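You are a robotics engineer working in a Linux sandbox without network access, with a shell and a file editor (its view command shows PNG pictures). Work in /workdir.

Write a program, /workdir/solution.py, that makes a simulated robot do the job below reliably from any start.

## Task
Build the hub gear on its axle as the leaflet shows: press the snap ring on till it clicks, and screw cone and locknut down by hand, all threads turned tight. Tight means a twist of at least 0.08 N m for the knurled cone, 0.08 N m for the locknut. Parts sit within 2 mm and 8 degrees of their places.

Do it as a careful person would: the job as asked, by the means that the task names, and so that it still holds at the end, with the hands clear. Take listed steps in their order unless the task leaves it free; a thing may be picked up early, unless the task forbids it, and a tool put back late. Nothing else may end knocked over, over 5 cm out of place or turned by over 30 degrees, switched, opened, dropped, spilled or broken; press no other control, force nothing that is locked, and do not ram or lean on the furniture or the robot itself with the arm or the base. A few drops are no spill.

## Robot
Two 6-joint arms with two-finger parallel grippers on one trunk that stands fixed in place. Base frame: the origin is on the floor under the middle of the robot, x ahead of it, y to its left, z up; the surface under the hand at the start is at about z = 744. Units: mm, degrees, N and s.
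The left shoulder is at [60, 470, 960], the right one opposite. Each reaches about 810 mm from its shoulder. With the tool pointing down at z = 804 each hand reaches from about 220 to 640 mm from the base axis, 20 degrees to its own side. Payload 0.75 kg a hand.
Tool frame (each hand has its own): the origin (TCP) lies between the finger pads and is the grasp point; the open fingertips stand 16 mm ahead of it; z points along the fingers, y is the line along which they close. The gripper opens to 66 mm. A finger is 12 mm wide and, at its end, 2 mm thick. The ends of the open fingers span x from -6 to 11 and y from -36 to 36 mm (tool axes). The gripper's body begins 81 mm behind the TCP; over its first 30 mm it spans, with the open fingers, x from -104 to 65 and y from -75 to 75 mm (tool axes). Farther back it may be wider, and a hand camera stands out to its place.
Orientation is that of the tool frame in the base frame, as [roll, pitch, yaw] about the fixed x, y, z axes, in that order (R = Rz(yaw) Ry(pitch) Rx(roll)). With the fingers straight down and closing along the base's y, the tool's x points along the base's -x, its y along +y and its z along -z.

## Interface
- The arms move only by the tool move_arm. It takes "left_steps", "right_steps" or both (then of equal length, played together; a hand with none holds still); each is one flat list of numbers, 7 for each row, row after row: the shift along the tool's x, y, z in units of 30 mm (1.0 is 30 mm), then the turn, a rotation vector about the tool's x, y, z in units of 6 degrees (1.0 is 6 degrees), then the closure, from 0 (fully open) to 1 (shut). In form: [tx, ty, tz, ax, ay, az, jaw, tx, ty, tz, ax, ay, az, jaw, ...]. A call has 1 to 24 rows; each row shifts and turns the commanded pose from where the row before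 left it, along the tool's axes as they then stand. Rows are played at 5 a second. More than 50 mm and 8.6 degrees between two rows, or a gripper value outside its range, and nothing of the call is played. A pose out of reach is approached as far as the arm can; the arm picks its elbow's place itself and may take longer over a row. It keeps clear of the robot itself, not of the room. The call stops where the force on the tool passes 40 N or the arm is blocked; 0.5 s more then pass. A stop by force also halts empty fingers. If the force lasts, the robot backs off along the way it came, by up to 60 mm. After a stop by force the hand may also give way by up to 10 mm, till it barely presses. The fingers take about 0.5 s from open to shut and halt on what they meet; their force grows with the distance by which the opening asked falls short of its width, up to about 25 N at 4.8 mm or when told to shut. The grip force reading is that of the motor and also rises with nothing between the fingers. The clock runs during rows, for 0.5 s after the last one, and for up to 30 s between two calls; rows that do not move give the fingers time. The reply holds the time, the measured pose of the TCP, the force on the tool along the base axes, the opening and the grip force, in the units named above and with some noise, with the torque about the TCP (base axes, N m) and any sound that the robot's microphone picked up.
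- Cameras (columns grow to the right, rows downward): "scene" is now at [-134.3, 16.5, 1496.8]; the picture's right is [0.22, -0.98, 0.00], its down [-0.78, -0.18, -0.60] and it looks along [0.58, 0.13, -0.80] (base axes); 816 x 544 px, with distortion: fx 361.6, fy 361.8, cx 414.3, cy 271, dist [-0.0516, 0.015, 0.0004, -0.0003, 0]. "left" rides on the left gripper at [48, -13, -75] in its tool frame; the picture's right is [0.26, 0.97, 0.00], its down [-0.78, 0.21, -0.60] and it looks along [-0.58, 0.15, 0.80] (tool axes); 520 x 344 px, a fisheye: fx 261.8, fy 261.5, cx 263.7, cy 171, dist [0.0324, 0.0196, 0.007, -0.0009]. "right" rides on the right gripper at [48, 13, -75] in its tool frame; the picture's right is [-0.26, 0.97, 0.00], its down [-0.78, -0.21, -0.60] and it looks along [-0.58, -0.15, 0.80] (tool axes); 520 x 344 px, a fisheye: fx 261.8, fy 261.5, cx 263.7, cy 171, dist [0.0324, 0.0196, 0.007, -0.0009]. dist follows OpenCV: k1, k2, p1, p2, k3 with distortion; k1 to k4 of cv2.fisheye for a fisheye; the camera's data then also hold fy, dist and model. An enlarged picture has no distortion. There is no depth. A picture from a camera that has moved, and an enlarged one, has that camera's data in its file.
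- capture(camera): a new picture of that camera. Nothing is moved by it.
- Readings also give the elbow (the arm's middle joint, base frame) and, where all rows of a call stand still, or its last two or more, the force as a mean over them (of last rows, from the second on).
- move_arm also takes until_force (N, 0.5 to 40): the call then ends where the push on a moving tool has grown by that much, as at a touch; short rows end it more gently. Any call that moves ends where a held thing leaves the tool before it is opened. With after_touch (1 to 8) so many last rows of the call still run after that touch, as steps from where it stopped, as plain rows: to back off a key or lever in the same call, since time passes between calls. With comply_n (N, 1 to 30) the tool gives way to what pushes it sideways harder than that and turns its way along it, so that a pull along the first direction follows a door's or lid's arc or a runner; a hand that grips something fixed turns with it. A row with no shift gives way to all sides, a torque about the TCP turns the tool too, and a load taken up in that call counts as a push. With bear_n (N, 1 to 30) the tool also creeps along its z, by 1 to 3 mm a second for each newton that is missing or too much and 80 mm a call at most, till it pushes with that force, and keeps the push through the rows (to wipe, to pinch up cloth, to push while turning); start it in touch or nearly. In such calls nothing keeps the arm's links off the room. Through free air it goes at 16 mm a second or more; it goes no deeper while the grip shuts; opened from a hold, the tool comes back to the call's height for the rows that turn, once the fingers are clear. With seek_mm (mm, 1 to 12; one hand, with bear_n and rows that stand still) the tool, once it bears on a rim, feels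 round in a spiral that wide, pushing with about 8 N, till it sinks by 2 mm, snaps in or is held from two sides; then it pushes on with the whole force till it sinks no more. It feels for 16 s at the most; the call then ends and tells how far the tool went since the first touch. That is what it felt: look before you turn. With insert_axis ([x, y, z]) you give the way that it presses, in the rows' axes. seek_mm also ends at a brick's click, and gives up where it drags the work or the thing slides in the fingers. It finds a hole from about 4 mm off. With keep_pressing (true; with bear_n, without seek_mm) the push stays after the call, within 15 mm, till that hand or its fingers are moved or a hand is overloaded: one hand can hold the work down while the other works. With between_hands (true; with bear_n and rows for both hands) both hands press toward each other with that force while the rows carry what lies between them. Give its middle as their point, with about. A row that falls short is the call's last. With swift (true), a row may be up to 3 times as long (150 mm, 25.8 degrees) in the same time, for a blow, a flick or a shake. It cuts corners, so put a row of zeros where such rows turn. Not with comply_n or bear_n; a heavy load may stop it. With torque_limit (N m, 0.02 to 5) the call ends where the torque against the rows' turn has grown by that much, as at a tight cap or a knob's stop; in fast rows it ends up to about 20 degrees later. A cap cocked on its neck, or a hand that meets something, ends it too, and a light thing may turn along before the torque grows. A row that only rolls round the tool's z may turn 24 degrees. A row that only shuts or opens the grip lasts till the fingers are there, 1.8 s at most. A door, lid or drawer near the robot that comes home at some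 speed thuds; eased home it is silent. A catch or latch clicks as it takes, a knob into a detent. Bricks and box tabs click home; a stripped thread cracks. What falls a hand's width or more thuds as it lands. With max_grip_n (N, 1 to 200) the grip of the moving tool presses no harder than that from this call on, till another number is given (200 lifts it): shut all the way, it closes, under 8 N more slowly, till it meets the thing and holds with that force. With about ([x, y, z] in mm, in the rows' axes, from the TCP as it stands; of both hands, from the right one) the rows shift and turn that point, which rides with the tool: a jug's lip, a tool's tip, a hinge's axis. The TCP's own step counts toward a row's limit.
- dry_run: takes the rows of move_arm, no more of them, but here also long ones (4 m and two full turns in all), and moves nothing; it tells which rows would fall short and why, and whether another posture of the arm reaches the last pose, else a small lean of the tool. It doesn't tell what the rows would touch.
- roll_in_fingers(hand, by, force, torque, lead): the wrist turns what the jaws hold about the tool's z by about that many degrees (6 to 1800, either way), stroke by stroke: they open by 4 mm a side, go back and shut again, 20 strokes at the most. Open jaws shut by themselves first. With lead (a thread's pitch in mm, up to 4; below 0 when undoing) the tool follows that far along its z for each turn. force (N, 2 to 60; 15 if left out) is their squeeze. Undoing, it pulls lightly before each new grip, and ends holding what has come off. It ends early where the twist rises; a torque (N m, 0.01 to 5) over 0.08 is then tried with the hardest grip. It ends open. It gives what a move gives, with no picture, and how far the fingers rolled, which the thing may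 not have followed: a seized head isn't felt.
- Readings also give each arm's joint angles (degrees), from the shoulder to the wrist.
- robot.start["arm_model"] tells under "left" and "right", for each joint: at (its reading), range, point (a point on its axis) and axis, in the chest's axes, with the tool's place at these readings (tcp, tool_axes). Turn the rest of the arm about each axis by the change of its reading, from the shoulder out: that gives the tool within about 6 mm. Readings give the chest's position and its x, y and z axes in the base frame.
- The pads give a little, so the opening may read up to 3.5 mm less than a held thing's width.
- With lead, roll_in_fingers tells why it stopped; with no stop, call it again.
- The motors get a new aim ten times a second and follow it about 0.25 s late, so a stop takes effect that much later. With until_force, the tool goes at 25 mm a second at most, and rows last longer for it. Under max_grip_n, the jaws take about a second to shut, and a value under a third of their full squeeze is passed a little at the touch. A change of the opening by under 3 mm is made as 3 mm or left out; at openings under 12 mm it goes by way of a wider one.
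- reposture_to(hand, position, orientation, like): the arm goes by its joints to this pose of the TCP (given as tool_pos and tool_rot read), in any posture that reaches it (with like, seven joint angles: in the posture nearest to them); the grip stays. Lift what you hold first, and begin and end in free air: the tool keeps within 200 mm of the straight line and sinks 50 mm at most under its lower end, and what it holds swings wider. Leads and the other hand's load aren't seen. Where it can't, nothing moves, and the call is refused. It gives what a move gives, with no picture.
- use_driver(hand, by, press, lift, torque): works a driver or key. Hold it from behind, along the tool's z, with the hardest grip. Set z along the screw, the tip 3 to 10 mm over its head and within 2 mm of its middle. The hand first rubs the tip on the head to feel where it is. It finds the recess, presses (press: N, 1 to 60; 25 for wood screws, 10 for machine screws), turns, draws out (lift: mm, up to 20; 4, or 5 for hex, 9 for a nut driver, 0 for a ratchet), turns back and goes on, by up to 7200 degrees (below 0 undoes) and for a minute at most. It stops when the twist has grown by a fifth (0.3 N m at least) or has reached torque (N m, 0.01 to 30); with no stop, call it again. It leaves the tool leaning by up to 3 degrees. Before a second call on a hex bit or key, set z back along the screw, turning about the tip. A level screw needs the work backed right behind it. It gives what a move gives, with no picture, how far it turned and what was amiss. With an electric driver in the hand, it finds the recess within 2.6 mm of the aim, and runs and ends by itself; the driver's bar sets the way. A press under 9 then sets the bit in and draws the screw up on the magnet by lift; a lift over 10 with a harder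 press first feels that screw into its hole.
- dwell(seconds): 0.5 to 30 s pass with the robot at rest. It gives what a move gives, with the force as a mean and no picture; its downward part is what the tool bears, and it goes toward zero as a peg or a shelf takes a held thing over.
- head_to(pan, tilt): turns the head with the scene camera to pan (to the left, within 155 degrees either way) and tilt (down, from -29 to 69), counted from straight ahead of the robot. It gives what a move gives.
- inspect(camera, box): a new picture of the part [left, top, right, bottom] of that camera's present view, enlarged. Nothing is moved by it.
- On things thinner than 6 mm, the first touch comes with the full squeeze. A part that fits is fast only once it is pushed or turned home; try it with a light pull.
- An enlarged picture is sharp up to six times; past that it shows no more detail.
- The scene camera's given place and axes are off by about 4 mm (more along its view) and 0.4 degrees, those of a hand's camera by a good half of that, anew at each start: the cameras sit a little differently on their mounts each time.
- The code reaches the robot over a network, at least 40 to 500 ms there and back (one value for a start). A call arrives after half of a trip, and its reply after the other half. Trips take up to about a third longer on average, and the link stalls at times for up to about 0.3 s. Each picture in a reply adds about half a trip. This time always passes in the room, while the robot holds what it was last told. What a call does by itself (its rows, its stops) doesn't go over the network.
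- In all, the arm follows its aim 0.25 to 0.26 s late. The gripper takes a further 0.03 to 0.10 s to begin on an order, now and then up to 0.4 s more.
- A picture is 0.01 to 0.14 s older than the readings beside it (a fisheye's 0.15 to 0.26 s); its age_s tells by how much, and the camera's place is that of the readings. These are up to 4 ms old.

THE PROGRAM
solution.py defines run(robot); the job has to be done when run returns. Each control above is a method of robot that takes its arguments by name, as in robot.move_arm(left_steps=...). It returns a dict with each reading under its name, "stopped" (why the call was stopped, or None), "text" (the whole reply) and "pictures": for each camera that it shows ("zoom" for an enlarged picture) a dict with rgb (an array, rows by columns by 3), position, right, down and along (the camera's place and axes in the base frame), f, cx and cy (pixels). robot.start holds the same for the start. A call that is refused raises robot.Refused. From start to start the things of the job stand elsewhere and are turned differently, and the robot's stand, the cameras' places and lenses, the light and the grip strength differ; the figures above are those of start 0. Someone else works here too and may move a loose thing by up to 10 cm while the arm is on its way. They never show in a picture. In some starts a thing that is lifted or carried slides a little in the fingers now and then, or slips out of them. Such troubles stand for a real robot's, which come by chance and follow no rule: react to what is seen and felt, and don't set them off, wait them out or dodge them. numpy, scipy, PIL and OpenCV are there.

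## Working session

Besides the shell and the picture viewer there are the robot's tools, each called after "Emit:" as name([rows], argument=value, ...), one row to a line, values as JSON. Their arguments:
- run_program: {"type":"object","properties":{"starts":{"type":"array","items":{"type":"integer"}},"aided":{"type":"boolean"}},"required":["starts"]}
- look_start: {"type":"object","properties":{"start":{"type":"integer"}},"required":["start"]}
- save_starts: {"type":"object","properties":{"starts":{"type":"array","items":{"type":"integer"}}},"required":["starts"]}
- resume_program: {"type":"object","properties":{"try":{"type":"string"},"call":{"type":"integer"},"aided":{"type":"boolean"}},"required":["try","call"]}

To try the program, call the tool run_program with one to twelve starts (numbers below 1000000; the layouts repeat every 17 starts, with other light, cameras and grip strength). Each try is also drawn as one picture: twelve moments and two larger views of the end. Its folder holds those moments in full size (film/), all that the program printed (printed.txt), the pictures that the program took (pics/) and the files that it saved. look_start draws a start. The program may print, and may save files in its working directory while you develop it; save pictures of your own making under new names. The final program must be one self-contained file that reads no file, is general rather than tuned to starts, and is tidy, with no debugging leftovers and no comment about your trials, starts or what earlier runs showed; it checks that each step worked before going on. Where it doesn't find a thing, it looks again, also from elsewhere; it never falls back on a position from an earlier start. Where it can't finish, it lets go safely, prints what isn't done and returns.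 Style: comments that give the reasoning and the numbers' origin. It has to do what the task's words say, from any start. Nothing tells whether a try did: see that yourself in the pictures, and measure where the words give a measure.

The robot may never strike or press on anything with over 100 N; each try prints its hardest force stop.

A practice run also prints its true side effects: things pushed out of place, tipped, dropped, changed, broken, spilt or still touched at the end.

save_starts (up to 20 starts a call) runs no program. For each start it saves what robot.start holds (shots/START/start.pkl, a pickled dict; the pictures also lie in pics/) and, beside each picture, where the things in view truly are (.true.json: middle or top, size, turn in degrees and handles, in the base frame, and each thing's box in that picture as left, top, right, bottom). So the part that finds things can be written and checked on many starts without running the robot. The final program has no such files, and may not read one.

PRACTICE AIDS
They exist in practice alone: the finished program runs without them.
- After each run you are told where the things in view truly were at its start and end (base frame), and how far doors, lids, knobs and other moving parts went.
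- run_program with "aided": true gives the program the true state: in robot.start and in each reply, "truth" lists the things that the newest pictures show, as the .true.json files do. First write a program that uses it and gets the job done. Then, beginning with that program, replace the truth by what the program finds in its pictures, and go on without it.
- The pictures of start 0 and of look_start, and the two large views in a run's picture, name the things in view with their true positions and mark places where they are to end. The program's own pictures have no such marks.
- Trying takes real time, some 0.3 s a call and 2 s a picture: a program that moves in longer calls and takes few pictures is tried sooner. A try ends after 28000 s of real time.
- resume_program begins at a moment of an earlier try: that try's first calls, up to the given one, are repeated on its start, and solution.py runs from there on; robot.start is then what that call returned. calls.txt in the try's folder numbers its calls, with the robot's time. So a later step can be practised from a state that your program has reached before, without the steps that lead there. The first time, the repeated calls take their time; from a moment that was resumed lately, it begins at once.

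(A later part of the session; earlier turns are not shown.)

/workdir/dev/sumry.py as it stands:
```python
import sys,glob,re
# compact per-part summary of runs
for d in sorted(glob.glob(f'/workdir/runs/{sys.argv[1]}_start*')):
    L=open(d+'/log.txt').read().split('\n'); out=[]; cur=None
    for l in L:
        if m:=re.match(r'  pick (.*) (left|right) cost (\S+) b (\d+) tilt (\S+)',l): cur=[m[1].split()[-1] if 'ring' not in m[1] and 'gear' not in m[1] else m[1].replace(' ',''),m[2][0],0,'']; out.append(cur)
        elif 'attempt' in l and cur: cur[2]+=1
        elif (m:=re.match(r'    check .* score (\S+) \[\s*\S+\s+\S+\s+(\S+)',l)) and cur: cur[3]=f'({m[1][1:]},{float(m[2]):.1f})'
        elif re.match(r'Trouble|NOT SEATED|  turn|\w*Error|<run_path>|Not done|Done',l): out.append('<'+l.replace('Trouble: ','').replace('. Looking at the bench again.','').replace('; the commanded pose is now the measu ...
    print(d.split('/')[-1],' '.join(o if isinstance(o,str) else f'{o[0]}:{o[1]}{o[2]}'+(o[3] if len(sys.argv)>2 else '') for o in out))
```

```bash
cd /workdir; cat src/90_job.py; cat src/85_fastening.py
```

```text
# ---------------------------------------------------------------------------------------------
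# The job, in the leaflet's order.
# ---------------------------------------------------------------------------------------------

class Job(Fastener):
    def top(self, kind):
        return [p for p in self.bench.parts if p.kind is kind and p.built][-1]

    def on_axle(self, height, mouth=AXLE_TOP, drop=2.0):
        """A seat around the axle, turned as the leaflet draws it."""
        return [Seat(None, pose([0, 0, height], rot_z(-90)), mouth - height, drop)]

    def on(self, kind, point, mouth, drop, yaws=(0,)):
        """Seats at a point of a built part, repeated at these angles about its axis."""
        return [Seat(self.top(kind), pose(rotation=rot_z(yaw)) @ pose(point), mouth, drop) for yaw in yaws]

    def steps(self):
        """Each kind of part with its seats; heights were measured on the kit."""
        yield CAGE, self.on_axle(29, 53, 4)
        yield CARRIER, self.on_axle(35, SUN_TOP)
        yield PIN, self.on(CARRIER, [0, PIN_CIRCLE, 3], 7, 3, (0, 120, 240))
        yield PLANET, self.on(CARRIER, [0, PIN_CIRCLE, 10], 13, 4, (0, 120, 240))
        yield GEAR_RING, self.on_axle(45)
        yield PAWL_KIND, self.on(GEAR_RING, [0, POCKET_RADIUS, 17], 5, 1, (0, 180))
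        yield CLUTCH, self.on_axle(62)
        yield BALL_RING, self.on(GEAR_RING, [0, 0, 17], 13, 2)
        yield CAGE, self.on(BALL_RING, [0, 0, 16], 5, 3)
        yield DRIVER, self.on_axle(76)
        yield DUST_RING, self.on(DRIVER, [0, 0, 12], 10, 2)
        yield SPROCKET, self.on(DRIVER, [0, 0, 15], 7, 2)
        # The last three come to rest short of their places: on the catch, and on the thread's start.
        yield SNAP_RING, self.on(DRIVER, [0, 0, 20], 2.2, 1.5)
        yield CONE, self.on_axle(104)
        yield NUT, self.on_axle(113, drop=0)

    def ease(self, part, seat):
        """The hand can hardly reach over the axle into the carrier's far hole, so the carrier is
        turned by a third, which leaves it standing as before."""
        host, start = seat.host, seat.host.T
        yaws, costs = [self.due_yaw(host) + third for third in (-120, 120)], []
        for yaw in yaws:
            self.bench.move(host, pose(start[:3, 3], rot_z(yaw)))
            costs.append(self.rate_seat(part, seat))
        self.bench.move(host, start)
        self.turn(host, yaws[np.argmin(costs)])
        self.rate_seat(part, seat)

    def fill(self, kind, seats):
        """Get one more part into one of these free seats, or a step nearer to it."""
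        parts = [p for p in self.bench.known() if p.kind is kind and not p.built]
        if not parts:
            raise Trouble(f"no {kind.name} is to be seen")
        for part, seat in product(parts, seats):
            if self.sits(part.T, self.seat_pose(seat)):
                part.seat = seat
                return
        costs = [self.rate_seat(parts[0], seat) for seat in seats]
        if kind in (PIN, PLANET) and min(costs) > 5:
            self.ease(parts[0], seats[np.argmin(costs)])
        plan = self.pick(self.choose(parts, seats))
        if plan is not None:
            self.put(plan)

    def lay_down(self, arm):
        """Put what the hand holds on a free place of the mat, as level as the hand can hold it there."""
        part = arm.part
        turn = unlikeness(grip_poses(part.kind), inverse(arm.held))
        costs = np.array([np.where((other is arm) & (turn < 0.5), 60 * turn, np.inf) for other in self.arms])
        plans = [self.match(part, costs, seat) for seat in self.stopovers(part, [arm], bool(part.kind.falls))]
        plans = sorted((plan for plan in plans if plan.cost < np.inf), key=lambda plan: plan.cost)
        if not plans:
            raise Trouble(f"there is no place to lay the {part.kind.name} down")
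        self.put(plans[0])

    def free_hands(self):
        for arm in self.arms:
            arm.send([], rest=2)
            if arm.part is not None and arm.width > 3:
                self.lay_down(arm)
            if arm.part is None and arm.opening == 0:
                self.let_go(arm, arm.width)
            arm.part = None
            self.travel(arm, self.raised(arm, arm.wanted))
            arm.jump(self.raised(arm, arm.wanted, CRUISE + 20))
            self.park(arm)

    def finish(self, part):
        """What is left to do when the last part of a step is in its seat."""
        if part.kind in (PLANET, PAWL_KIND):
            self.turn(part.seat.host, self.due_yaw(part.seat.host))
        elif part.kind is SNAP_RING:
            self.press_home(part)
        elif part.kind in THREADS:
            self.screw_down(part)

    def build(self, kind, seats):
        """One step of the leaflet. After any trouble, the hands are freed and the bench is looked over."""
        upset = False
        for arm in self.arms:
            arm.heard = ""
        for _ in range(14 + 6 * len(seats)):
            try:
                if upset:
                    self.free_hands()
                    self.survey()
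                upset, free = False, [seat for seat in seats if all(p.seat is not seat for p in self.bench.parts)]
                if not free:
                    return self.finish(self.top(kind))
                self.fill(kind, free)
                checkpoint(self.robot, self, f'{sum(p.built for p in self.bench.parts):02d}_{self.robot.n}')  #dbg
            except (Trouble, self.robot.Refused) as trouble:
                print(f"Trouble: {trouble}.")
                checkpoint(self.robot, self, f't_{self.robot.n}')  #dbg
                upset = True
                if time.time() - BEGAN > 5400: print('Not done: out of real time'); raise SystemError  #dbg
        raise Trouble(f"the {kind.name} could not be fitted")


def run(robot):
    robot = Counted(robot)  #dbg
    job = Job(robot)
    try:
        job.start()
        checkpoint(robot, job, '00')  #dbg
        for kind, seats in job.steps():
            job.build(kind, seats)
        print("Done: the hub is built, the snap ring has clicked, and cone and locknut are tight.")
    except (Trouble, robot.Refused) as trouble:
        print(f"Not done: {trouble}, so this and all later steps of the leaflet are left.")
    except Exception:  #dbg
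        import traceback; print('Not done: crash'); print(traceback.format_exc()); return  #dbg
    try:
        job.free_hands()
    except (Trouble, robot.Refused) as trouble:
        print(f"Not done: the hands are not back at rest, since {trouble}.")
# ---------------------------------------------------------------------------------------------
# Turning, pressing and screwing parts that sit on the axle.
# ---------------------------------------------------------------------------------------------

PITCH = 1.0
THREADS = {CONE: 98.0, NUT: 107.0}  # the heights at which they come to bear
# The twist is read from the wrist's motor, whose friction adds up to 0.1 N m; 0.08 are asked for.
TIGHT = 0.19


class Fastener(Fitter):
    def stroke(self, plan, angle, push=0.0):
        """Swing the gripped part about its axis and let go. With a push it is on a thread, and goes
        in steps. Tells whether it came tight: the twist has to last over three further small steps,
        which add 0.1 N m, or to be twice as high."""
        arm, start, axis = plan.arm, plan.arm.tool, plan.part.T[:3, 3]
        done, strained = 0.0, 0
        twists = []  #dbg
        while 0 < strained < 4 or not strained and done < abs(angle) - 1:
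            step = 5 if strained else min(abs(angle) - done, 15 if push else 360)
            angles = np.sign(angle) * np.linspace(done, done + step, math.ceil(step / 7.6) + 1)[1:]
            path = [arm.readings_for(shifted(turned(start, a * UP, axis), bool(push) * a / 360 * PITCH * UP)) for a in angles]
            arm.send([arm.lead(arm.bearing_down(q, PADS, push)) for q in path], rest=0 if push else 1)
            done, strained = done + step, (strained + 1 + (arm.twist > 2 * TIGHT)) * (push and arm.twist > TIGHT)
            twists.append(arm.twist)  #dbg
        print('    twists', *np.round(twists, 2), 'w', arm.width, arm.heard, (apply(arm.tool, PADS) - apply(start, PADS)))  #dbg
        turn = wrap(yaw_of(arm.tool @ arm.held) - yaw_of(plan.part.T))
        self.bench.move(plan.part, plan.part.T @ pose(rotation=rot_z(turn)))
        self.let_go(arm, plan.grip.width)
        return strained >= 4

    def plan_stroke(self, part, angle, lift=0):
        """The grip for the longest easy stroke, up to an angle, on a part that sits on the axle."""
        kind = part.kind
        costs = worst = self.bench.grip_costs(self.arms, part, part.T, RUN_UP, (lift,), gap=4, care=0.5)[0]
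        rolls = np.array([joints(arm.side, part.T @ grip_poses(kind))[..., 5] for arm in self.arms])
        step, best = math.copysign(360 / len(kind.grips), angle), None
        for k in range(1, math.ceil(angle / step - 0.01) + 1):
            worst = np.maximum(worst, np.roll(costs, -k * int(np.sign(angle)), 1))
            # The wrist stays well off its stop at half a turn, which would feel like a tight thread.
            worst = np.where(np.abs(rolls - k * step) < 152, worst, np.inf)
            a, g, t = np.unravel_index(worst.argmin(), worst.shape)
            if best and worst[a, g, t] > costs.min() + 1.5:
                break
            best = Plan(worst[a, g, t], self.arms[a], part, kind.grips[g], TILTS[t], turn=step * min(k, angle / step))
        if best.cost == np.inf:
            raise Trouble(f"no hand can reach the {kind.name}")
        print(f'  stroke {kind.name} {best.arm.side} by {best.turn:.0f} tilt {best.tilt} cost {best.cost:.1f}')  #dbg
        return best

    def due_yaw(self, part):
        """The nearest yaw at which a built part stands as the leaflet draws it."""
        return yaw_of(part.T) - wrap(yaw_of(part.T) - yaw_of(self.seat_pose(part.seat)), part.kind.turn)

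    def turn(self, part, yaw):
        """Turn a part that sits on the axle to a yaw."""
        for _ in range(6):
            if abs(wrap(yaw - yaw_of(part.T))) < 3.5:
                return
            plan = self.plan_stroke(part, wrap(yaw - yaw_of(part.T)))
            self.hover(plan)
            self.see_built(plan.arm, part)
            self.grasp(plan)
            self.stroke(plan, plan.turn)
            self.see_built(plan.arm, part)

    def see_on_axle(self, arm, part, low, twist=9):
        """Measure a part that is expected up to 6 mm over a pose. If it is not seen from another
        side either, it has come off and must be searched for."""
        seen = self.see_over(arm, part, low, 6, twist)
        if seen is None:
            other = self.visit(low[:3, 3], 140, [arm.camera[:3, 3]]) or arm
            if self.see_over(other, part, low, 6, twist) is None:
                part.T = part.seat = None
            raise Trouble(f"the {part.kind.name} is not seen on the axle")
        return seen

    def clicked(self):
        return any(sound in arm.heard for arm in self.arms for sound in ("snap", "click"))

    def press_home(self, ring):
        """Push the snap ring down with both fingertips till it clicks; that takes about 21 N."""
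        plan = self.plan_stroke(ring, 6, lift=4)
        arm, T = plan.arm, self.seat_pose(ring.seat)
        for _ in range(3):
            if self.clicked():
                return
            self.hover(plan)
            seen = self.see_on_axle(arm, ring, shifted(T, -2 * UP))
            # The lower corners of the fingertips go on the wire's crest, clear of the driver's wall.
            corners, R = PADS + [np.clip(plan.tilt / 2, -5, 5), 0, 0], plan.tool[:3, :3]
            goal = pose(seen[:3, 3] + (SNAP_RING.height + 0.2) * UP - R @ corners, R)
            arm.opening = 37
            arm.approach(goal, corners, self.way_in(arm, goal, arm.opening))
            touch = arm.q
            for force in range(4, 33, 4):
                arm.send([arm.lead(arm.bearing_down(touch, corners, force))], rest=2)
                print('    press', force, apply(arm.tool, corners) - apply(goal, corners), arm.reply[arm.side + '_ft_force'], arm.heard)  #dbg
                if self.clicked():
                    break
            arm.go([arm.q])
            arm.rise(30)
        if not self.clicked():
            raise Trouble("the snap ring does not click")

    def see_on_thread(self, arm, part):
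        """Measure how far down a threaded part is. Returns how far it has still to go."""
        home = self.bench.axle[2, 3] + THREADS[part.kind]
        low = pose([*self.bench.axle[:2, 3], max(home - 1, part.T[2, 3] - 3)], part.T[:3, :3])
        seen = self.see_on_axle(arm, part, low, 30)
        part.T = pose(seen[:3, 3], rot_z(yaw_of(seen)))
        return seen[2, 3] - home

    def screw_down(self, part):
        """Run a threaded part down clockwise, stroke by stroke, till it is tight at its height. That
        is measured to about 0.5 mm; if it seems higher, the part has to be tight for a second grip too."""
        kind, turns, tight = part.kind, 0.0, False
        while turns < 16:
            plan = self.plan_stroke(part, -300)
            self.hover(plan)
            self.see_on_thread(plan.arm, part)
            left = part.T[2, 3] - self.bench.axle[2, 3] - THREADS[kind]  #dbg
            self.grasp(plan)
            before, tight = tight, self.stroke(plan, plan.turn, push=2.0)
            turns -= plan.turn / 360
            print(f'    left {left:.1f} turns {turns:.1f} tight {tight}')  #dbg
            if tight and self.see_on_thread(plan.arm, part) < (1.8 if before else 0.7):
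                return
        raise Trouble(f"the {kind.name} does not come tight")
```

Emit:
run_program(starts=[53,54,65,66,67,68,69,70,71,72,73,74])

```text
start 53: the program ran to its end; ended at 2114 s after 1552 calls; force stops 0; side effects: none; picture: runs/057_start53/film.png
truly, at the start (base frame, mm): ball cage middle [362.0, 82.0, 750.0], turned -82.0 degrees; ball cage middle [385.0, 25.0, 753.0], turned -90.0 degrees; planet carrier middle [460.0, 38.0, 753.0], turned -90.0 degrees; planet pin middle [402.0, -127.0, 754.0], turned -14.0 degrees; planet gear middle [332.0, -55.0, 751.0], turned -113.0 degrees; planet pin middle [426.0, -94.0, 754.0], turned -158.0 degrees; planet gear middle [322.0, -98.0, 753.0], turned -90.0 degrees; planet gear middle [328.0, -238.0, 749.0], turned -94.0 degrees; gear ring middle [561.0, 106.0, 755.0], turned 176.0 degrees; pawl middle [516.0, -181.0, 750.0], turned 172.0 degrees; pawl middle [449.0, -155.0, 750.0], turned 59.0 degrees; bronze clutch middle [385.0, -38.0, 754.0], turned -90.0 degrees; ball ring middle [548.0, -44.0, 753.0], turned -87.0 degrees; sprocket driver middle [442.0, -216.0, 755.0], turned -90.0 degrees; dust ring middle [542.0, -245.0, 753.0], turned -90.0 degrees; three-lug sprocket middle [588.0, -150.0, 755.0], turned -90.0 degrees
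truly, at the end (base frame, mm): ball cage middle [482.0, -80.0, 825.0], turned -110.0 degrees; ball cage middle [482.0, -80.0, 776.0], turned -94.0 degrees; planet carrier middle [482.0, -80.0, 784.0], turned 151.0 degrees; planet pin middle [474.0, -95.0, 792.0], turned 71.0 degrees; planet gear middle [499.0, -80.0, 794.0], turned -82.0 degrees; planet gear middle [474.0, -94.0, 794.0], turned 151.0 degrees; planet gear middle [474.0, -66.0, 794.0], turned 176.0 degrees; gear ring middle [482.0, -80.0, 800.0], turned 90.0 degrees; pawl middle [499.0, -80.0, 812.0], turned -90.0 degrees; bronze clutch middle [482.0, -80.0, 812.0], turned -88.0 degrees; ball ring middle [482.0, -80.0, 815.0], turned -52.0 degrees; sprocket driver middle [482.0, -80.0, 831.0], turned 31.0 degrees; dust ring middle [482.0, -80.0, 833.0], turned -70.0 degrees; three-lug sprocket middle [482.0, -80.0, 836.0], turned -88.0 degrees; snap ring middle [482.0, -80.0, 840.0], turned 158.0 degrees; knurled cone middle [482.0, -80.0, 847.0], turned 85.0 degrees
T: the ball cage is not where it was.
Done: the hub is built, the snap ring has clicked, and cone and locknut are tight.

start 54: the program ran to its end; ended at 2286 s after 1619 calls; force stops 0; side effects: none; picture: runs/057_start54/film.png
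truly, at the start (base frame, mm): ball cage middle [435.0, 38.0, 753.0], turned -90.0 degrees; ball cage middle [435.0, -25.0, 753.0], turned -90.0 degrees; planet carrier middle [510.0, -12.0, 753.0], turned -90.0 degrees; planet pin middle [527.0, 37.0, 754.0], turned 54.0 degrees; planet gear middle [381.0, -60.0, 749.0], turned -104.0 degrees; planet gear middle [405.0, -120.0, 749.0], turned -87.0 degrees; planet gear middle [377.0, -186.0, 751.0], turned -97.0 degrees; gear ring middle [617.0, 31.0, 755.0], turned -104.0 degrees; pawl middle [559.0, -74.0, 750.0], turned -154.0 degrees; pawl middle [384.0, -280.0, 750.0], turned 45.0 degrees; bronze clutch middle [450.0, -74.0, 750.0], turned -101.0 degrees; ball ring middle [638.0, -114.0, 753.0], turned -115.0 degrees; sprocket driver middle [511.0, -221.0, 755.0], turned -54.0 degrees; dust ring middle [592.0, -295.0, 753.0], turned -90.0 degrees; three-lug sprocket middle [638.0, -200.0, 755.0], turned -90.0 degrees; snap ring middle [435.0, -290.0, 755.0], turned -90.0 degrees
truly, at the end (base frame, mm): ball cage middle [532.0, -130.0, 825.0], turned -105.0 degrees; ball cage middle [532.0, -130.0, 776.0], turned -100.0 degrees; planet carrier middle [532.0, -130.0, 784.0], turned 151.0 degrees; planet gear middle [549.0, -130.0, 794.0], turned -43.0 degrees; planet gear middle [524.0, -116.0, 794.0], turned 65.0 degrees; planet gear middle [524.0, -145.0, 794.0], turned -96.0 degrees; gear ring middle [532.0, -130.0, 800.0], turned -89.0 degrees; pawl middle [514.0, -130.0, 812.0], turned 91.0 degrees; ball ring middle [532.0, -130.0, 815.0], turned -149.0 degrees; sprocket driver middle [532.0, -130.0, 831.0], turned -89.0 degrees; dust ring middle [532.0, -130.0, 833.0], turned -101.0 degrees;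 three-lug sprocket middle [532.0, -130.0, 836.0], turned -88.0 degrees; snap ring middle [532.0, -130.0, 840.0], turned 8.0 degrees; knurled cone middle [532.0, -130.0, 847.0], turned -84.0 degrees; locknut middle [532.0, -130.0, 856.0], turned 30.0 degrees; cassette spacer middle [374.0, -462.0, 755.0], turned -90.0 degrees
Done: the hub is built, the snap ring has clicked, and cone and locknut are tight.

start 65: the program ran to its end; ended at 1970 s after 1415 calls; force stops 0; side effects: none; picture: runs/057_start65/film.png
truly, at the start (base frame, mm): ball cage middle [335.0, 238.0, 753.0], turned -90.0 degrees; ball cage middle [335.0, 175.0, 753.0], turned -90.0 degrees; planet carrier middle [410.0, 188.0, 753.0], turned -90.0 degrees; planet pin middle [335.0, 207.0, 754.0], turned 7.0 degrees; planet gear middle [288.0, 105.0, 749.0], turned -102.0 degrees; planet pin middle [281.0, 165.0, 754.0], turned 8.0 degrees; planet gear middle [301.0, 38.0, 749.0], turned -88.0 degrees; planet pin middle [426.0, 132.0, 754.0], turned 100.0 degrees; planet gear middle [288.0, -5.0, 749.0], turned -104.0 degrees; gear ring middle [506.0, 215.0, 755.0], turned -100.0 degrees; pawl middle [453.0, 130.0, 750.0], turned -54.0 degrees; pawl middle [465.0, -48.0, 750.0], turned 172.0 degrees; bronze clutch middle [344.0, 130.0, 750.0], turned -86.0 degrees; ball ring middle [524.0, 110.0, 753.0], turned -30.0 degrees; sprocket driver middle [429.0, 2.0, 755.0], turned -91.0 degrees; dust ring middle [492.0, -95.0, 753.0], turned -90.0 degrees
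truly, at the end (base frame, mm): ball cage middle [432.0, 70.0, 776.0], turned 41.0 degrees; ball cage middle [432.0, 70.0, 825.0], turned 48.0 degrees; planet carrier middle [432.0, 70.0, 784.0], turned 30.0 degrees; planet gear middle [423.0, 85.0, 794.0], turned -169.0 degrees; planet pin middle [424.0, 56.0, 792.0], turned -167.0 degrees; planet gear middle [424.0, 56.0, 794.0], turned -30.0 degrees; planet pin middle [423.0, 85.0, 792.0], turned 28.0 degrees; planet gear middle [448.0, 70.0, 794.0], turned -91.0 degrees; gear ring middle [432.0, 70.0, 800.0], turned -90.0 degrees; pawl middle [415.0, 70.0, 812.0], turned 90.0 degrees; pawl middle [449.0, 70.0, 812.0], turned -90.0 degrees; bronze clutch middle [432.0, 70.0, 812.0], turned 177.0 degrees; ball ring middle [432.0, 70.0, 815.0], turned 18.0 degrees; sprocket driver middle [432.0, 70.0, 831.0], turned -90.0 degrees; dust ring middle [432.0, 70.0, 833.0], turned -15.0 degrees; three-lug sprocket middle [432.0, 70.0, 836.0], turned -90.0 degrees
T: no hand can take the pawl to its place.
Done: the hub is built, the snap ring has clicked, and cone and locknut are tight.

start 66: the program ran to its end; ended at 2261 s after 1559 calls; force stops 0; side effects: none; picture: runs/057_start66/film.png
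truly, at the start (base frame, mm): ball cage middle [335.0, 138.0, 753.0], turned -90.0 degrees; ball cage middle [286.0, 95.0, 751.0], turned -91.0 degrees; planet carrier middle [410.0, 88.0, 753.0], turned -90.0 degrees; planet gear middle [294.0, 31.0, 749.0], turned -96.0 degrees; planet pin middle [277.0, -55.0, 754.0], turned -159.0 degrees; planet gear middle [283.0, -169.0, 749.0], turned -103.0 degrees; planet gear middle [272.0, -98.0, 753.0], turned -90.0 degrees; gear ring middle [535.0, 118.0, 755.0], turned -97.0 degrees; pawl middle [284.0, -4.0, 750.0], turned -107.0 degrees; pawl middle [388.0, -209.0, 750.0], turned -127.0 degrees; bronze clutch middle [375.0, 31.0, 750.0], turned -90.0 degrees; ball ring middle [521.0, -14.0, 753.0], turned 102.0 degrees; sprocket driver middle [421.0, -117.0, 755.0], turned -66.0 degrees; dust ring middle [492.0, -195.0, 753.0], turned -96.0 degrees; three-lug sprocket middle [538.0, -100.0, 755.0], turned -90.0 degrees; snap ring middle [335.0, -190.0, 755.0], turned -90.0 degrees
truly, at the end (base frame, mm): ball cage middle [432.0, -30.0, 825.0], turned -163.0 degrees; ball cage middle [432.0, -30.0, 776.0], turned -78.0 degrees; planet carrier middle [432.0, -30.0, 784.0], turned -90.0 degrees; planet gear middle [423.0, -16.0, 794.0], turned -139.0 degrees; planet pin middle [424.0, -15.0, 792.0], turned -117.0 degrees; planet gear middle [449.0, -29.0, 794.0], turned -26.0 degrees; planet gear middle [423.0, -44.0, 794.0], turned 139.0 degrees; gear ring middle [432.0, -29.0, 800.0], turned -90.0 degrees; pawl middle [415.0, -29.0, 812.0], turned 90.0 degrees; pawl middle [450.0, -30.0, 812.0], turned -91.0 degrees; bronze clutch middle [432.0, -30.0, 812.0], turned -91.0 degrees; ball ring middle [432.0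, -30.0, 815.0], turned 154.0 degrees; sprocket driver middle [432.0, -30.0, 831.0], turned -91.0 degrees; dust ring middle [432.0, -30.0, 833.0], turned -80.0 degrees; three-lug sprocket middle [432.0, -30.0, 836.0], turned -91.0 degrees; snap ring middle [432.0, -30.0, 840.0], turned 64.0 degrees
Done: the hub is built, the snap ring has clicked, and cone and locknut are tight.

start 67: the program ran to its end; ended at 2054 s after 1484 calls; force stops 0; side effects: none; picture: runs/057_start67/film.png
truly, at the start (base frame, mm): ball cage middle [335.0, 138.0, 753.0], turned -90.0 degrees; ball cage middle [335.0, 75.0, 753.0], turned -90.0 degrees; planet carrier middle [410.0, 88.0, 753.0], turned -90.0 degrees; planet gear middle [277.0, 33.0, 749.0], turned -98.0 degrees; planet pin middle [272.0, 98.0, 754.0], turned -90.0 degrees; planet gear middle [295.0, -133.0, 749.0], turned -113.0 degrees; planet pin middle [468.0, 74.0, 754.0], turned 134.0 degrees; planet gear middle [284.0, -78.0, 749.0], turned -91.0 degrees; gear ring middle [514.0, 140.0, 755.0], turned -89.0 degrees; pawl middle [470.0, 36.0, 750.0], turned 125.0 degrees; pawl middle [327.0, -104.0, 750.0], turned -108.0 degrees; bronze clutch middle [316.0, 14.0, 750.0], turned -96.0 degrees; ball ring middle [541.0, 7.0, 753.0], turned 117.0 degrees; sprocket driver middle [466.0, -111.0, 755.0], turned -82.0 degrees; dust ring middle [492.0, -195.0, 753.0], turned -90.0 degrees; three-lug sprocket middle [538.0, -100.0, 755.0], turned -90.0 degrees
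truly, at the end (base frame, mm): ball cage middle [432.0, -30.0, 825.0], turned -149.0 degrees; ball cage middle [432.0, -30.0, 776.0], turned -27.0 degrees; planet carrier middle [432.0, -30.0, 784.0], turned 32.0 degrees; planet gear middle [423.0, -16.0, 794.0], turned -46.0 degrees; planet pin middle [449.0, -29.0, 792.0], turned 5.0 degrees; planet gear middle [424.0, -45.0, 794.0], turned 145.0 degrees; planet pin middle [423.0, -16.0, 792.0], turned 146.0 degrees; planet gear middle [449.0, -29.0, 794.0], turned 72.0 degrees; gear ring middle [432.0, -29.0, 800.0], turned -89.0 degrees; pawl middle [414.0, -30.0, 812.0], turned 91.0 degrees; pawl middle [449.0, -29.0, 812.0], turned -90.0 degrees; bronze clutch middle [432.0, -30.0, 812.0], turned -91.0 degrees; ball ring middle [432.0, -30.0, 815.0], turned 145.0 degrees; sprocket driver middle [432.0, -30.0, 831.0], turned -89.0 degrees; dust ring middle [432.0, -30.0, 833.0], turned -139.0 degrees; three-lug sprocket middle [432.0, -29.0, 836.0], turned -90.0 degrees
T: the left arm was stopped: stopped in row 6 (left hand): the held thing left the tool.
Done: the hub is built, the snap ring has clicked, and cone and locknut are tight.

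start 68: the program ran to its end; ended at 1884 s after 1425 calls; force stops 0; side effects: none; picture: runs/057_start68/film.png
truly, at the start (base frame, mm): ball cage middle [253.0, 239.0, 747.0], turned -91.0 degrees; ball cage middle [238.0, 179.0, 747.0], turned -112.0 degrees; planet carrier middle [360.0, 188.0, 753.0], turned -90.0 degrees; planet pin middle [277.0, -48.0, 754.0], turned -105.0 degrees; planet gear middle [222.0, 102.0, 753.0], turned -90.0 degrees; planet pin middle [360.0, -78.0, 754.0], turned -37.0 degrees; planet gear middle [238.0, 68.0, 749.0], turned -84.0 degrees; planet pin middle [361.0, 133.0, 754.0], turned 157.0 degrees; planet gear middle [236.0, -52.0, 749.0], turned -104.0 degrees; gear ring middle [452.0, 230.0, 755.0], turned -98.0 degrees; pawl middle [327.0, 36.0, 750.0], turned 143.0 degrees; pawl middle [331.0, -78.0, 750.0], turned -73.0 degrees; bronze clutch middle [286.0, 95.0, 752.0], turned -105.0 degrees; ball ring middle [477.0, 79.0, 753.0], turned -89.0 degrees; sprocket driver middle [369.0, -22.0, 755.0], turned -86.0 degrees; dust ring middle [442.0, -95.0, 753.0], turned -90.0 degrees
truly, at the end (base frame, mm): ball cage middle [382.0, 70.0, 776.0], turned 19.0 degrees; ball cage middle [382.0, 70.0, 825.0], turned 162.0 degrees; planet carrier middle [382.0, 70.0, 784.0], turned 150.0 degrees; planet pin middle [373.0, 85.0, 792.0], turned -101.0 degrees; planet gear middle [374.0, 56.0, 794.0], turned 158.0 degrees; planet pin middle [374.0, 55.0, 792.0], turned 24.0 degrees; planet gear middle [373.0, 85.0, 794.0], turned 29.0 degrees; planet gear middle [398.0, 70.0, 794.0], turned -90.0 degrees; gear ring middle [382.0, 70.0, 800.0], turned -90.0 degrees; pawl middle [365.0,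 70.0, 812.0], turned 90.0 degrees; pawl middle [399.0, 70.0, 812.0], turned -90.0 degrees; bronze clutch middle [382.0, 70.0, 812.0], turned 3.0 degrees; ball ring middle [382.0, 70.0, 815.0], turned -143.0 degrees; sprocket driver middle [382.0, 70.0, 831.0], turned 30.0 degrees; dust ring middle [382.0, 70.0, 833.0], turned -54.0 degrees; three-lug sprocket middle [382.0, 70.0, 836.0], turned -90.0 degrees
Done: the hub is built, the snap ring has clicked, and cone and locknut are tight.

start 69: the program ran to its end; ended at 2400 s after 1925 calls; force stops 0; side effects: none; picture: runs/057_start69/film.png
truly, at the start (base frame, mm): ball cage middle [335.0, 138.0, 753.0], turned -87.0 degrees; ball cage middle [335.0, 75.0, 753.0], turned -90.0 degrees; planet carrier middle [410.0, 88.0, 753.0], turned -90.0 degrees; planet gear middle [304.0, 32.0, 749.0], turned -57.0 degrees; planet pin middle [309.0, -132.0, 754.0], turned -1.0 degrees; planet gear middle [322.0, -64.0, 749.0], turned -83.0 degrees; planet pin middle [359.0, -75.0, 754.0], turned 149.0 degrees; planet gear middle [286.0, -57.0, 749.0], turned -100.0 degrees; gear ring middle [533.0, 95.0, 755.0], turned -89.0 degrees; pawl middle [286.0, -167.0, 750.0], turned -98.0 degrees; pawl middle [430.0, -207.0, 750.0], turned -100.0 degrees; bronze clutch middle [374.0, 15.0, 750.0], turned -105.0 degrees; ball ring middle [526.0, 16.0, 753.0], turned 100.0 degrees; sprocket driver middle [426.0, -158.0, 755.0], turned -89.0 degrees; dust ring middle [492.0, -195.0, 753.0], turned -90.0 degrees; three-lug sprocket middle [538.0, -100.0, 755.0], turned -90.0 degrees
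truly, at the end (base frame, mm): ball cage middle [432.0, -30.0, 825.0], turned 169.0 degrees; ball cage middle [432.0, -30.0, 776.0], turned 48.0 degrees; planet carrier middle [432.0, -30.0, 784.0], turned -90.0 degrees; planet gear middle [423.0, -16.0, 794.0], turned -98.0 degrees; planet pin middle [423.0, -15.0, 792.0], turned 4.0 degrees; planet gear middle [448.0, -30.0, 794.0], turned 57.0 degrees; planet pin middle [449.0, -30.0, 792.0], turned 10.0 degrees; planet gear middle [423.0, -44.0, 794.0], turned -18.0 degrees; gear ring middle [432.0, -30.0, 800.0], turned -90.0 degrees; pawl middle [414.0, -30.0, 812.0], turned 90.0 degrees; pawl middle [449.0, -29.0, 812.0], turned -89.0 degrees; bronze clutch middle [432.0, -30.0, 812.0], turned -87.0 degrees; ball ring middle [432.0, -30.0, 815.0], turned 89.0 degrees; sprocket driver middle [432.0, -30.0, 831.0], turned 31.0 degrees; dust ring middle [432.0, -30.0, 833.0], turned -73.0 degrees; three-lug sprocket middle [432.0, -30.0, 836.0], turned -90.0 degrees
Done: the hub is built, the snap ring has clicked, and cone and locknut are tight.

start 70: the program ran to its end; ended at 2562 s after 1706 calls; force stops 0; side effects: none; picture: runs/057_start70/film.png
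truly, at the start (base frame, mm): ball cage middle [362.0, 82.0, 750.0], turned -82.0 degrees; ball cage middle [385.0, 25.0, 753.0], turned -90.0 degrees; planet carrier middle [460.0, 38.0, 753.0], turned -90.0 degrees; planet pin middle [402.0, -127.0, 754.0], turned -14.0 degrees; planet gear middle [332.0, -55.0, 751.0], turned -113.0 degrees; planet gear middle [322.0, -98.0, 753.0], turned -90.0 degrees; planet gear middle [328.0, -238.0, 749.0], turned -94.0 degrees; gear ring middle [561.0, 106.0, 755.0], turned 176.0 degrees; pawl middle [449.0, -155.0, 750.0], turned 59.0 degrees; bronze clutch middle [385.0, -38.0, 754.0], turned -90.0 degrees; ball ring middle [548.0, -44.0, 753.0], turned -87.0 degrees; sprocket driver middle [442.0, -216.0, 755.0], turned -90.0 degrees; dust ring middle [542.0, -245.0, 753.0], turned -90.0 degrees; three-lug sprocket middle [588.0, -150.0, 755.0], turned -90.0 degrees; snap ring middle [385.0, -240.0, 755.0], turned -90.0 degrees; knurled cone middle [367.0, -119.0, 748.0], turned -95.0 degrees
truly, at the end (base frame, mm): ball cage middle [482.0, -80.0, 825.0], turned -83.0 degrees; ball cage middle [482.0, -80.0, 776.0], turned -60.0 degrees; planet carrier middle [482.0, -80.0, 784.0], turned 150.0 degrees; planet pin middle [474.0, -94.0, 792.0], turned 78.0 degrees; planet gear middle [474.0, -94.0, 794.0], turned -18.0 degrees; planet gear middle [498.0, -80.0, 794.0], turned 78.0 degrees; planet gear middle [473.0, -65.0, 794.0], turned 166.0 degrees; gear ring middle [482.0, -79.0, 800.0], turned 90.0 degrees; bronze clutch middle [482.0, -80.0, 812.0], turned -91.0 degrees; ball ring middle [482.0, -80.0, 815.0], turned -100.0 degrees; sprocket driver middle [482.0, -80.0, 831.0], turned -91.0 degrees;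 dust ring middle [482.0, -79.0, 833.0], turned -88.0 degrees; three-lug sprocket middle [482.0, -79.0, 836.0], turned -90.0 degrees; snap ring middle [482.0, -80.0, 840.0], turned 150.0 degrees; knurled cone middle [482.0, -80.0, 847.0], turned -41.0 degrees; locknut middle [482.0, -80.0, 856.0], turned 30.0 degrees
T: the right arm was stopped: stopped in row 6 (right hand): the held thing left the tool.
Done: the hub is built, the snap ring has clicked, and cone and locknut are tight.

start 71: the program ran to its end; ended at 2115 s after 1625 calls; force stops 0; side effects: none; picture: runs/057_start71/film.png
truly, at the start (base frame, mm): ball cage middle [435.0, 38.0, 753.0], turned -90.0 degrees; ball cage middle [435.0, -25.0, 753.0], turned -90.0 degrees; planet carrier middle [510.0, -12.0, 753.0], turned -90.0 degrees; planet gear middle [381.0, -60.0, 749.0], turned -104.0 degrees; planet gear middle [406.0, -120.0, 749.0], turned -87.0 degrees; planet pin middle [513.0, -278.0, 754.0], turned 53.0 degrees; planet gear middle [378.0, -186.0, 751.0], turned -97.0 degrees; gear ring middle [617.0, 31.0, 755.0], turned -104.0 degrees; pawl middle [384.0, -280.0, 750.0], turned 45.0 degrees; bronze clutch middle [450.0, -73.0, 750.0], turned -101.0 degrees; ball ring middle [638.0, -114.0, 753.0], turned -115.0 degrees; sprocket driver middle [511.0, -221.0, 755.0], turned -54.0 degrees; dust ring middle [592.0, -295.0, 753.0], turned -90.0 degrees; three-lug sprocket middle [638.0, -200.0, 755.0], turned -90.0 degrees; snap ring middle [435.0, -290.0, 755.0], turned -90.0 degrees; knurled cone middle [458.0, -138.0, 748.0], turned -108.0 degrees
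truly, at the end (base frame, mm): ball cage middle [532.0, -130.0, 825.0], turned -106.0 degrees; ball cage middle [532.0, -130.0, 776.0], turned -84.0 degrees; planet carrier middle [532.0, -130.0, 784.0], turned 149.0 degrees; planet gear middle [548.0, -130.0, 794.0], turned -52.0 degrees; planet gear middle [524.0, -115.0, 794.0], turned 64.0 degrees; planet pin middle [523.0, -144.0, 792.0], turned 144.0 degrees; planet gear middle [523.0, -144.0, 794.0], turned -98.0 degrees; gear ring middle [533.0, -130.0, 800.0], turned -89.0 degrees; pawl middle [515.0, -130.0, 812.0], turned 91.0 degrees; bronze clutch middle [532.0, -130.0, 812.0], turned 179.0 degrees; ball ring middle [532.0, -130.0, 815.0], turned -79.0 degrees; sprocket driver middle [532.0, -130.0, 831.0], turned -90.0 degrees; dust ring middle [533.0, -130.0, 833.0], turned -95.0 degrees; three-lug sprocket middle [532.0, -130.0, 836.0], turned -89.0 degrees; snap ring middle [532.0, -130.0, 840.0], turned 168.0 degrees; knurled cone middle [532.0, -130.0, 847.0], turned -72.0 degrees
Done: the hub is built, the snap ring has clicked, and cone and locknut are tight.

start 72: the program ran to its end; ended at 2211 s after 1498 calls; force stops 0; side effects: none; picture: runs/057_start72/film.png
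truly, at the start (base frame, mm): ball cage middle [285.0, 138.0, 753.0], turned -90.0 degrees; ball cage middle [285.0, 75.0, 753.0], turned -90.0 degrees; planet carrier middle [360.0, 88.0, 753.0], turned -90.0 degrees; planet pin middle [274.0, -106.0, 754.0], turned -51.0 degrees; planet gear middle [235.0, 68.0, 749.0], turned -74.0 degrees; planet gear middle [233.0, 24.0, 749.0], turned -72.0 degrees; planet gear middle [242.0, -82.0, 749.0], turned -93.0 degrees; gear ring middle [448.0, 133.0, 755.0], turned -90.0 degrees; pawl middle [206.0, -183.0, 750.0], turned 19.0 degrees; pawl middle [350.0, -168.0, 750.0], turned 55.0 degrees; bronze clutch middle [325.0, 29.0, 750.0], turned -76.0 degrees; ball ring middle [451.0, -10.0, 753.0], turned -103.0 degrees; sprocket driver middle [401.0, -125.0, 755.0], turned -73.0 degrees; dust ring middle [442.0, -195.0, 753.0], turned -90.0 degrees; three-lug sprocket middle [488.0, -100.0, 755.0], turned -90.0 degrees; snap ring middle [285.0, -190.0, 755.0], turned -90.0 degrees
truly, at the end (base frame, mm): ball cage middle [382.0, -30.0, 825.0], turned 167.0 degrees; ball cage middle [382.0, -30.0, 776.0], turned -56.0 degrees; planet carrier middle [382.0, -30.0, 784.0], turned -90.0 degrees; planet pin middle [399.0, -30.0, 792.0], turned 180.0 degrees; planet gear middle [374.0, -16.0, 794.0], turned 4.0 degrees; planet gear middle [374.0, -45.0, 794.0], turned 147.0 degrees; planet gear middle [399.0, -30.0, 794.0], turned -92.0 degrees; gear ring middle [382.0, -30.0, 800.0], turned -91.0 degrees; pawl middle [399.0, -30.0, 812.0], turned -91.0 degrees; pawl middle [364.0, -30.0, 812.0], turned 90.0 degrees; bronze clutch middle [382.0, -30.0, 812.0], turned -88.0 degrees; ball ring middle [382.0, -30.0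, 815.0], turned -78.0 degrees; sprocket driver middle [382.0, -30.0, 831.0], turned -92.0 degrees; dust ring middle [382.0, -30.0, 833.0], turned -67.0 degrees; three-lug sprocket middle [382.0, -30.0, 836.0], turned -91.0 degrees; snap ring middle [382.0, -30.0, 840.0], turned 54.0 degrees
Done: the hub is built, the snap ring has clicked, and cone and locknut are tight.

start 73: the program ran to its end; ended at 2908 s after 2026 calls; force stops 3, the hardest at 46 N; side effects: none; picture: runs/057_start73/film.png
truly, at the start (base frame, mm): ball cage middle [385.0, 88.0, 753.0], turned -90.0 degrees; ball cage middle [341.0, 27.0, 747.0], turned -87.0 degrees; planet carrier middle [460.0, 37.0, 753.0], turned -97.0 degrees; planet gear middle [323.0, -36.0, 751.0], turned -94.0 degrees; planet gear middle [345.0, -183.0, 749.0], turned -96.0 degrees; planet gear middle [322.0, -148.0, 753.0], turned -90.0 degrees; gear ring middle [541.0, 84.0, 755.0], turned -99.0 degrees; pawl middle [477.0, -233.0, 750.0], turned 79.0 degrees; bronze clutch middle [377.0, -20.0, 752.0], turned -86.0 degrees; ball ring middle [587.0, -9.0, 753.0], turned 23.0 degrees; sprocket driver middle [477.0, -159.0, 755.0], turned -102.0 degrees; dust ring middle [542.0, -245.0, 753.0], turned -90.0 degrees; three-lug sprocket middle [588.0, -150.0, 755.0], turned -90.0 degrees; snap ring middle [385.0, -240.0, 755.0], turned -90.0 degrees; knurled cone middle [385.0, -102.0, 752.0], turned -90.0 degrees; locknut middle [371.0, -144.0, 748.0], turned -94.0 degrees
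truly, at the end (base frame, mm): ball cage middle [482.0, -80.0, 825.0], turned 164.0 degrees; ball cage middle [482.0, -80.0, 776.0], turned 106.0 degrees; planet carrier middle [482.0, -80.0, 784.0], turned 136.0 degrees; planet gear middle [470.0, -92.0, 794.0], turned -129.0 degrees; planet gear middle [478.0, -64.0, 794.0], turned 57.0 degrees; planet gear middle [498.0, -84.0, 794.0], turned 63.0 degrees; gear ring middle [483.0, -80.0, 800.0], turned -103.0 degrees; bronze clutch middle [482.0, -80.0, 812.0], turned 172.0 degrees; ball ring middle [482.0, -80.0, 815.0], turned 4.0 degrees; sprocket driver middle [482.0, -80.0, 831.0], turned -88.0 degrees; dust ring middle [483.0, -80.0, 833.0], turned -105.0 degrees; three-lug sprocket middle [482.0, -80.0, 836.0], turned -88.0 degrees; snap ring middle [482.0, -80.0, 840.0], turned 176.0 degrees; knurled cone middle [482.0, -80.0, 847.0], turned -54.0 degrees; locknut middle [482.0, -80.0, 856.0], turned -149.0 degrees; cassette spacer middle [324.0, -412.0, 755.0], turned -90.0 degrees
T: the ball cage does not lie in the hand as it should.
T: the right arm was stopped: stopped in row 3 (right hand): the force on the tool passed its limit at 40 N (the reading
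T: the right arm was stopped: stopped in row 4 (right hand): the force on the tool passed its limit at 40 N (the reading
T: the right arm was stopped: stopped in row 7 (right hand): the force on the tool passed its limit at 46 N (the reading
T: the right arm was stopped: stopped in row 4 (right hand): the held thing left the tool.
Done: the hub is built, the snap ring has clicked, and cone and locknut are tight.

start 74: the program ran to its end; ended at 2292 s after 1416 calls; force stops 0; side effects: none; picture: runs/057_start74/film.png
truly, at the start (base frame, mm): ball cage middle [335.0, 238.0, 753.0], turned -90.0 degrees; ball cage middle [335.0, 175.0, 753.0], turned -90.0 degrees; planet carrier middle [410.0, 188.0, 753.0], turned -90.0 degrees; planet pin middle [383.0, 237.0, 754.0], turned -141.0 degrees; planet gear middle [292.0, 143.0, 749.0], turned -97.0 degrees; planet pin middle [346.0, 110.0, 754.0], turned -50.0 degrees; planet gear middle [346.0, 80.0, 749.0], turned -100.0 degrees; planet pin middle [353.0, 140.0, 754.0], turned 60.0 degrees; planet gear middle [287.0, -60.0, 749.0], turned -90.0 degrees; gear ring middle [503.0, 240.0, 755.0], turned -95.0 degrees; pawl middle [390.0, 127.0, 750.0], turned 110.0 degrees; pawl middle [553.0, -64.0, 750.0], turned -74.0 degrees; bronze clutch middle [430.0, -6.0, 750.0], turned -86.0 degrees; ball ring middle [516.0, 133.0, 753.0], turned 62.0 degrees; sprocket driver middle [402.0, -78.0, 755.0], turned -86.0 degrees; dust ring middle [492.0, -95.0, 753.0], turned -90.0 degrees
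truly, at the end (base frame, mm): ball cage middle [432.0, 70.0, 825.0], turned 138.0 degrees; ball cage middle [432.0, 70.0, 776.0], turned -6.0 degrees; planet carrier middle [432.0, 70.0, 784.0], turned 30.0 degrees; planet gear middle [423.0, 84.0, 794.0], turned 34.0 degrees; planet gear middle [424.0, 55.0, 794.0], turned 143.0 degrees; planet gear middle [448.0, 70.0, 794.0], turned 7.0 degrees; gear ring middle [432.0, 69.0, 800.0], turned -90.0 degrees; pawl middle [414.0, 70.0, 812.0], turned 90.0 degrees; ball ring middle [432.0, 70.0, 815.0], turned -18.0 degrees; sprocket driver middle [432.0, 70.0, 831.0], turned -89.0 degrees; dust ring middle [432.0, 70.0, 833.0], turned -55.0 degrees; three-lug sprocket middle [432.0, 70.0, 836.0], turned -88.0 degrees; snap ring middle [432.0, 70.0, 840.0], turned -48.0 degrees; knurled cone middle [432.0, 70.0, 847.0], turned -96.0 degrees; locknut middle [432.0, 70.0, 856.0], turned -90.0 degrees; cassette spacer middle [274.0, -400.0, 755.0], turned -90.0 degrees
T: the pawl is not where it was.
Done: the hub is built, the snap ring has clicked, and cone and locknut are tight.
```

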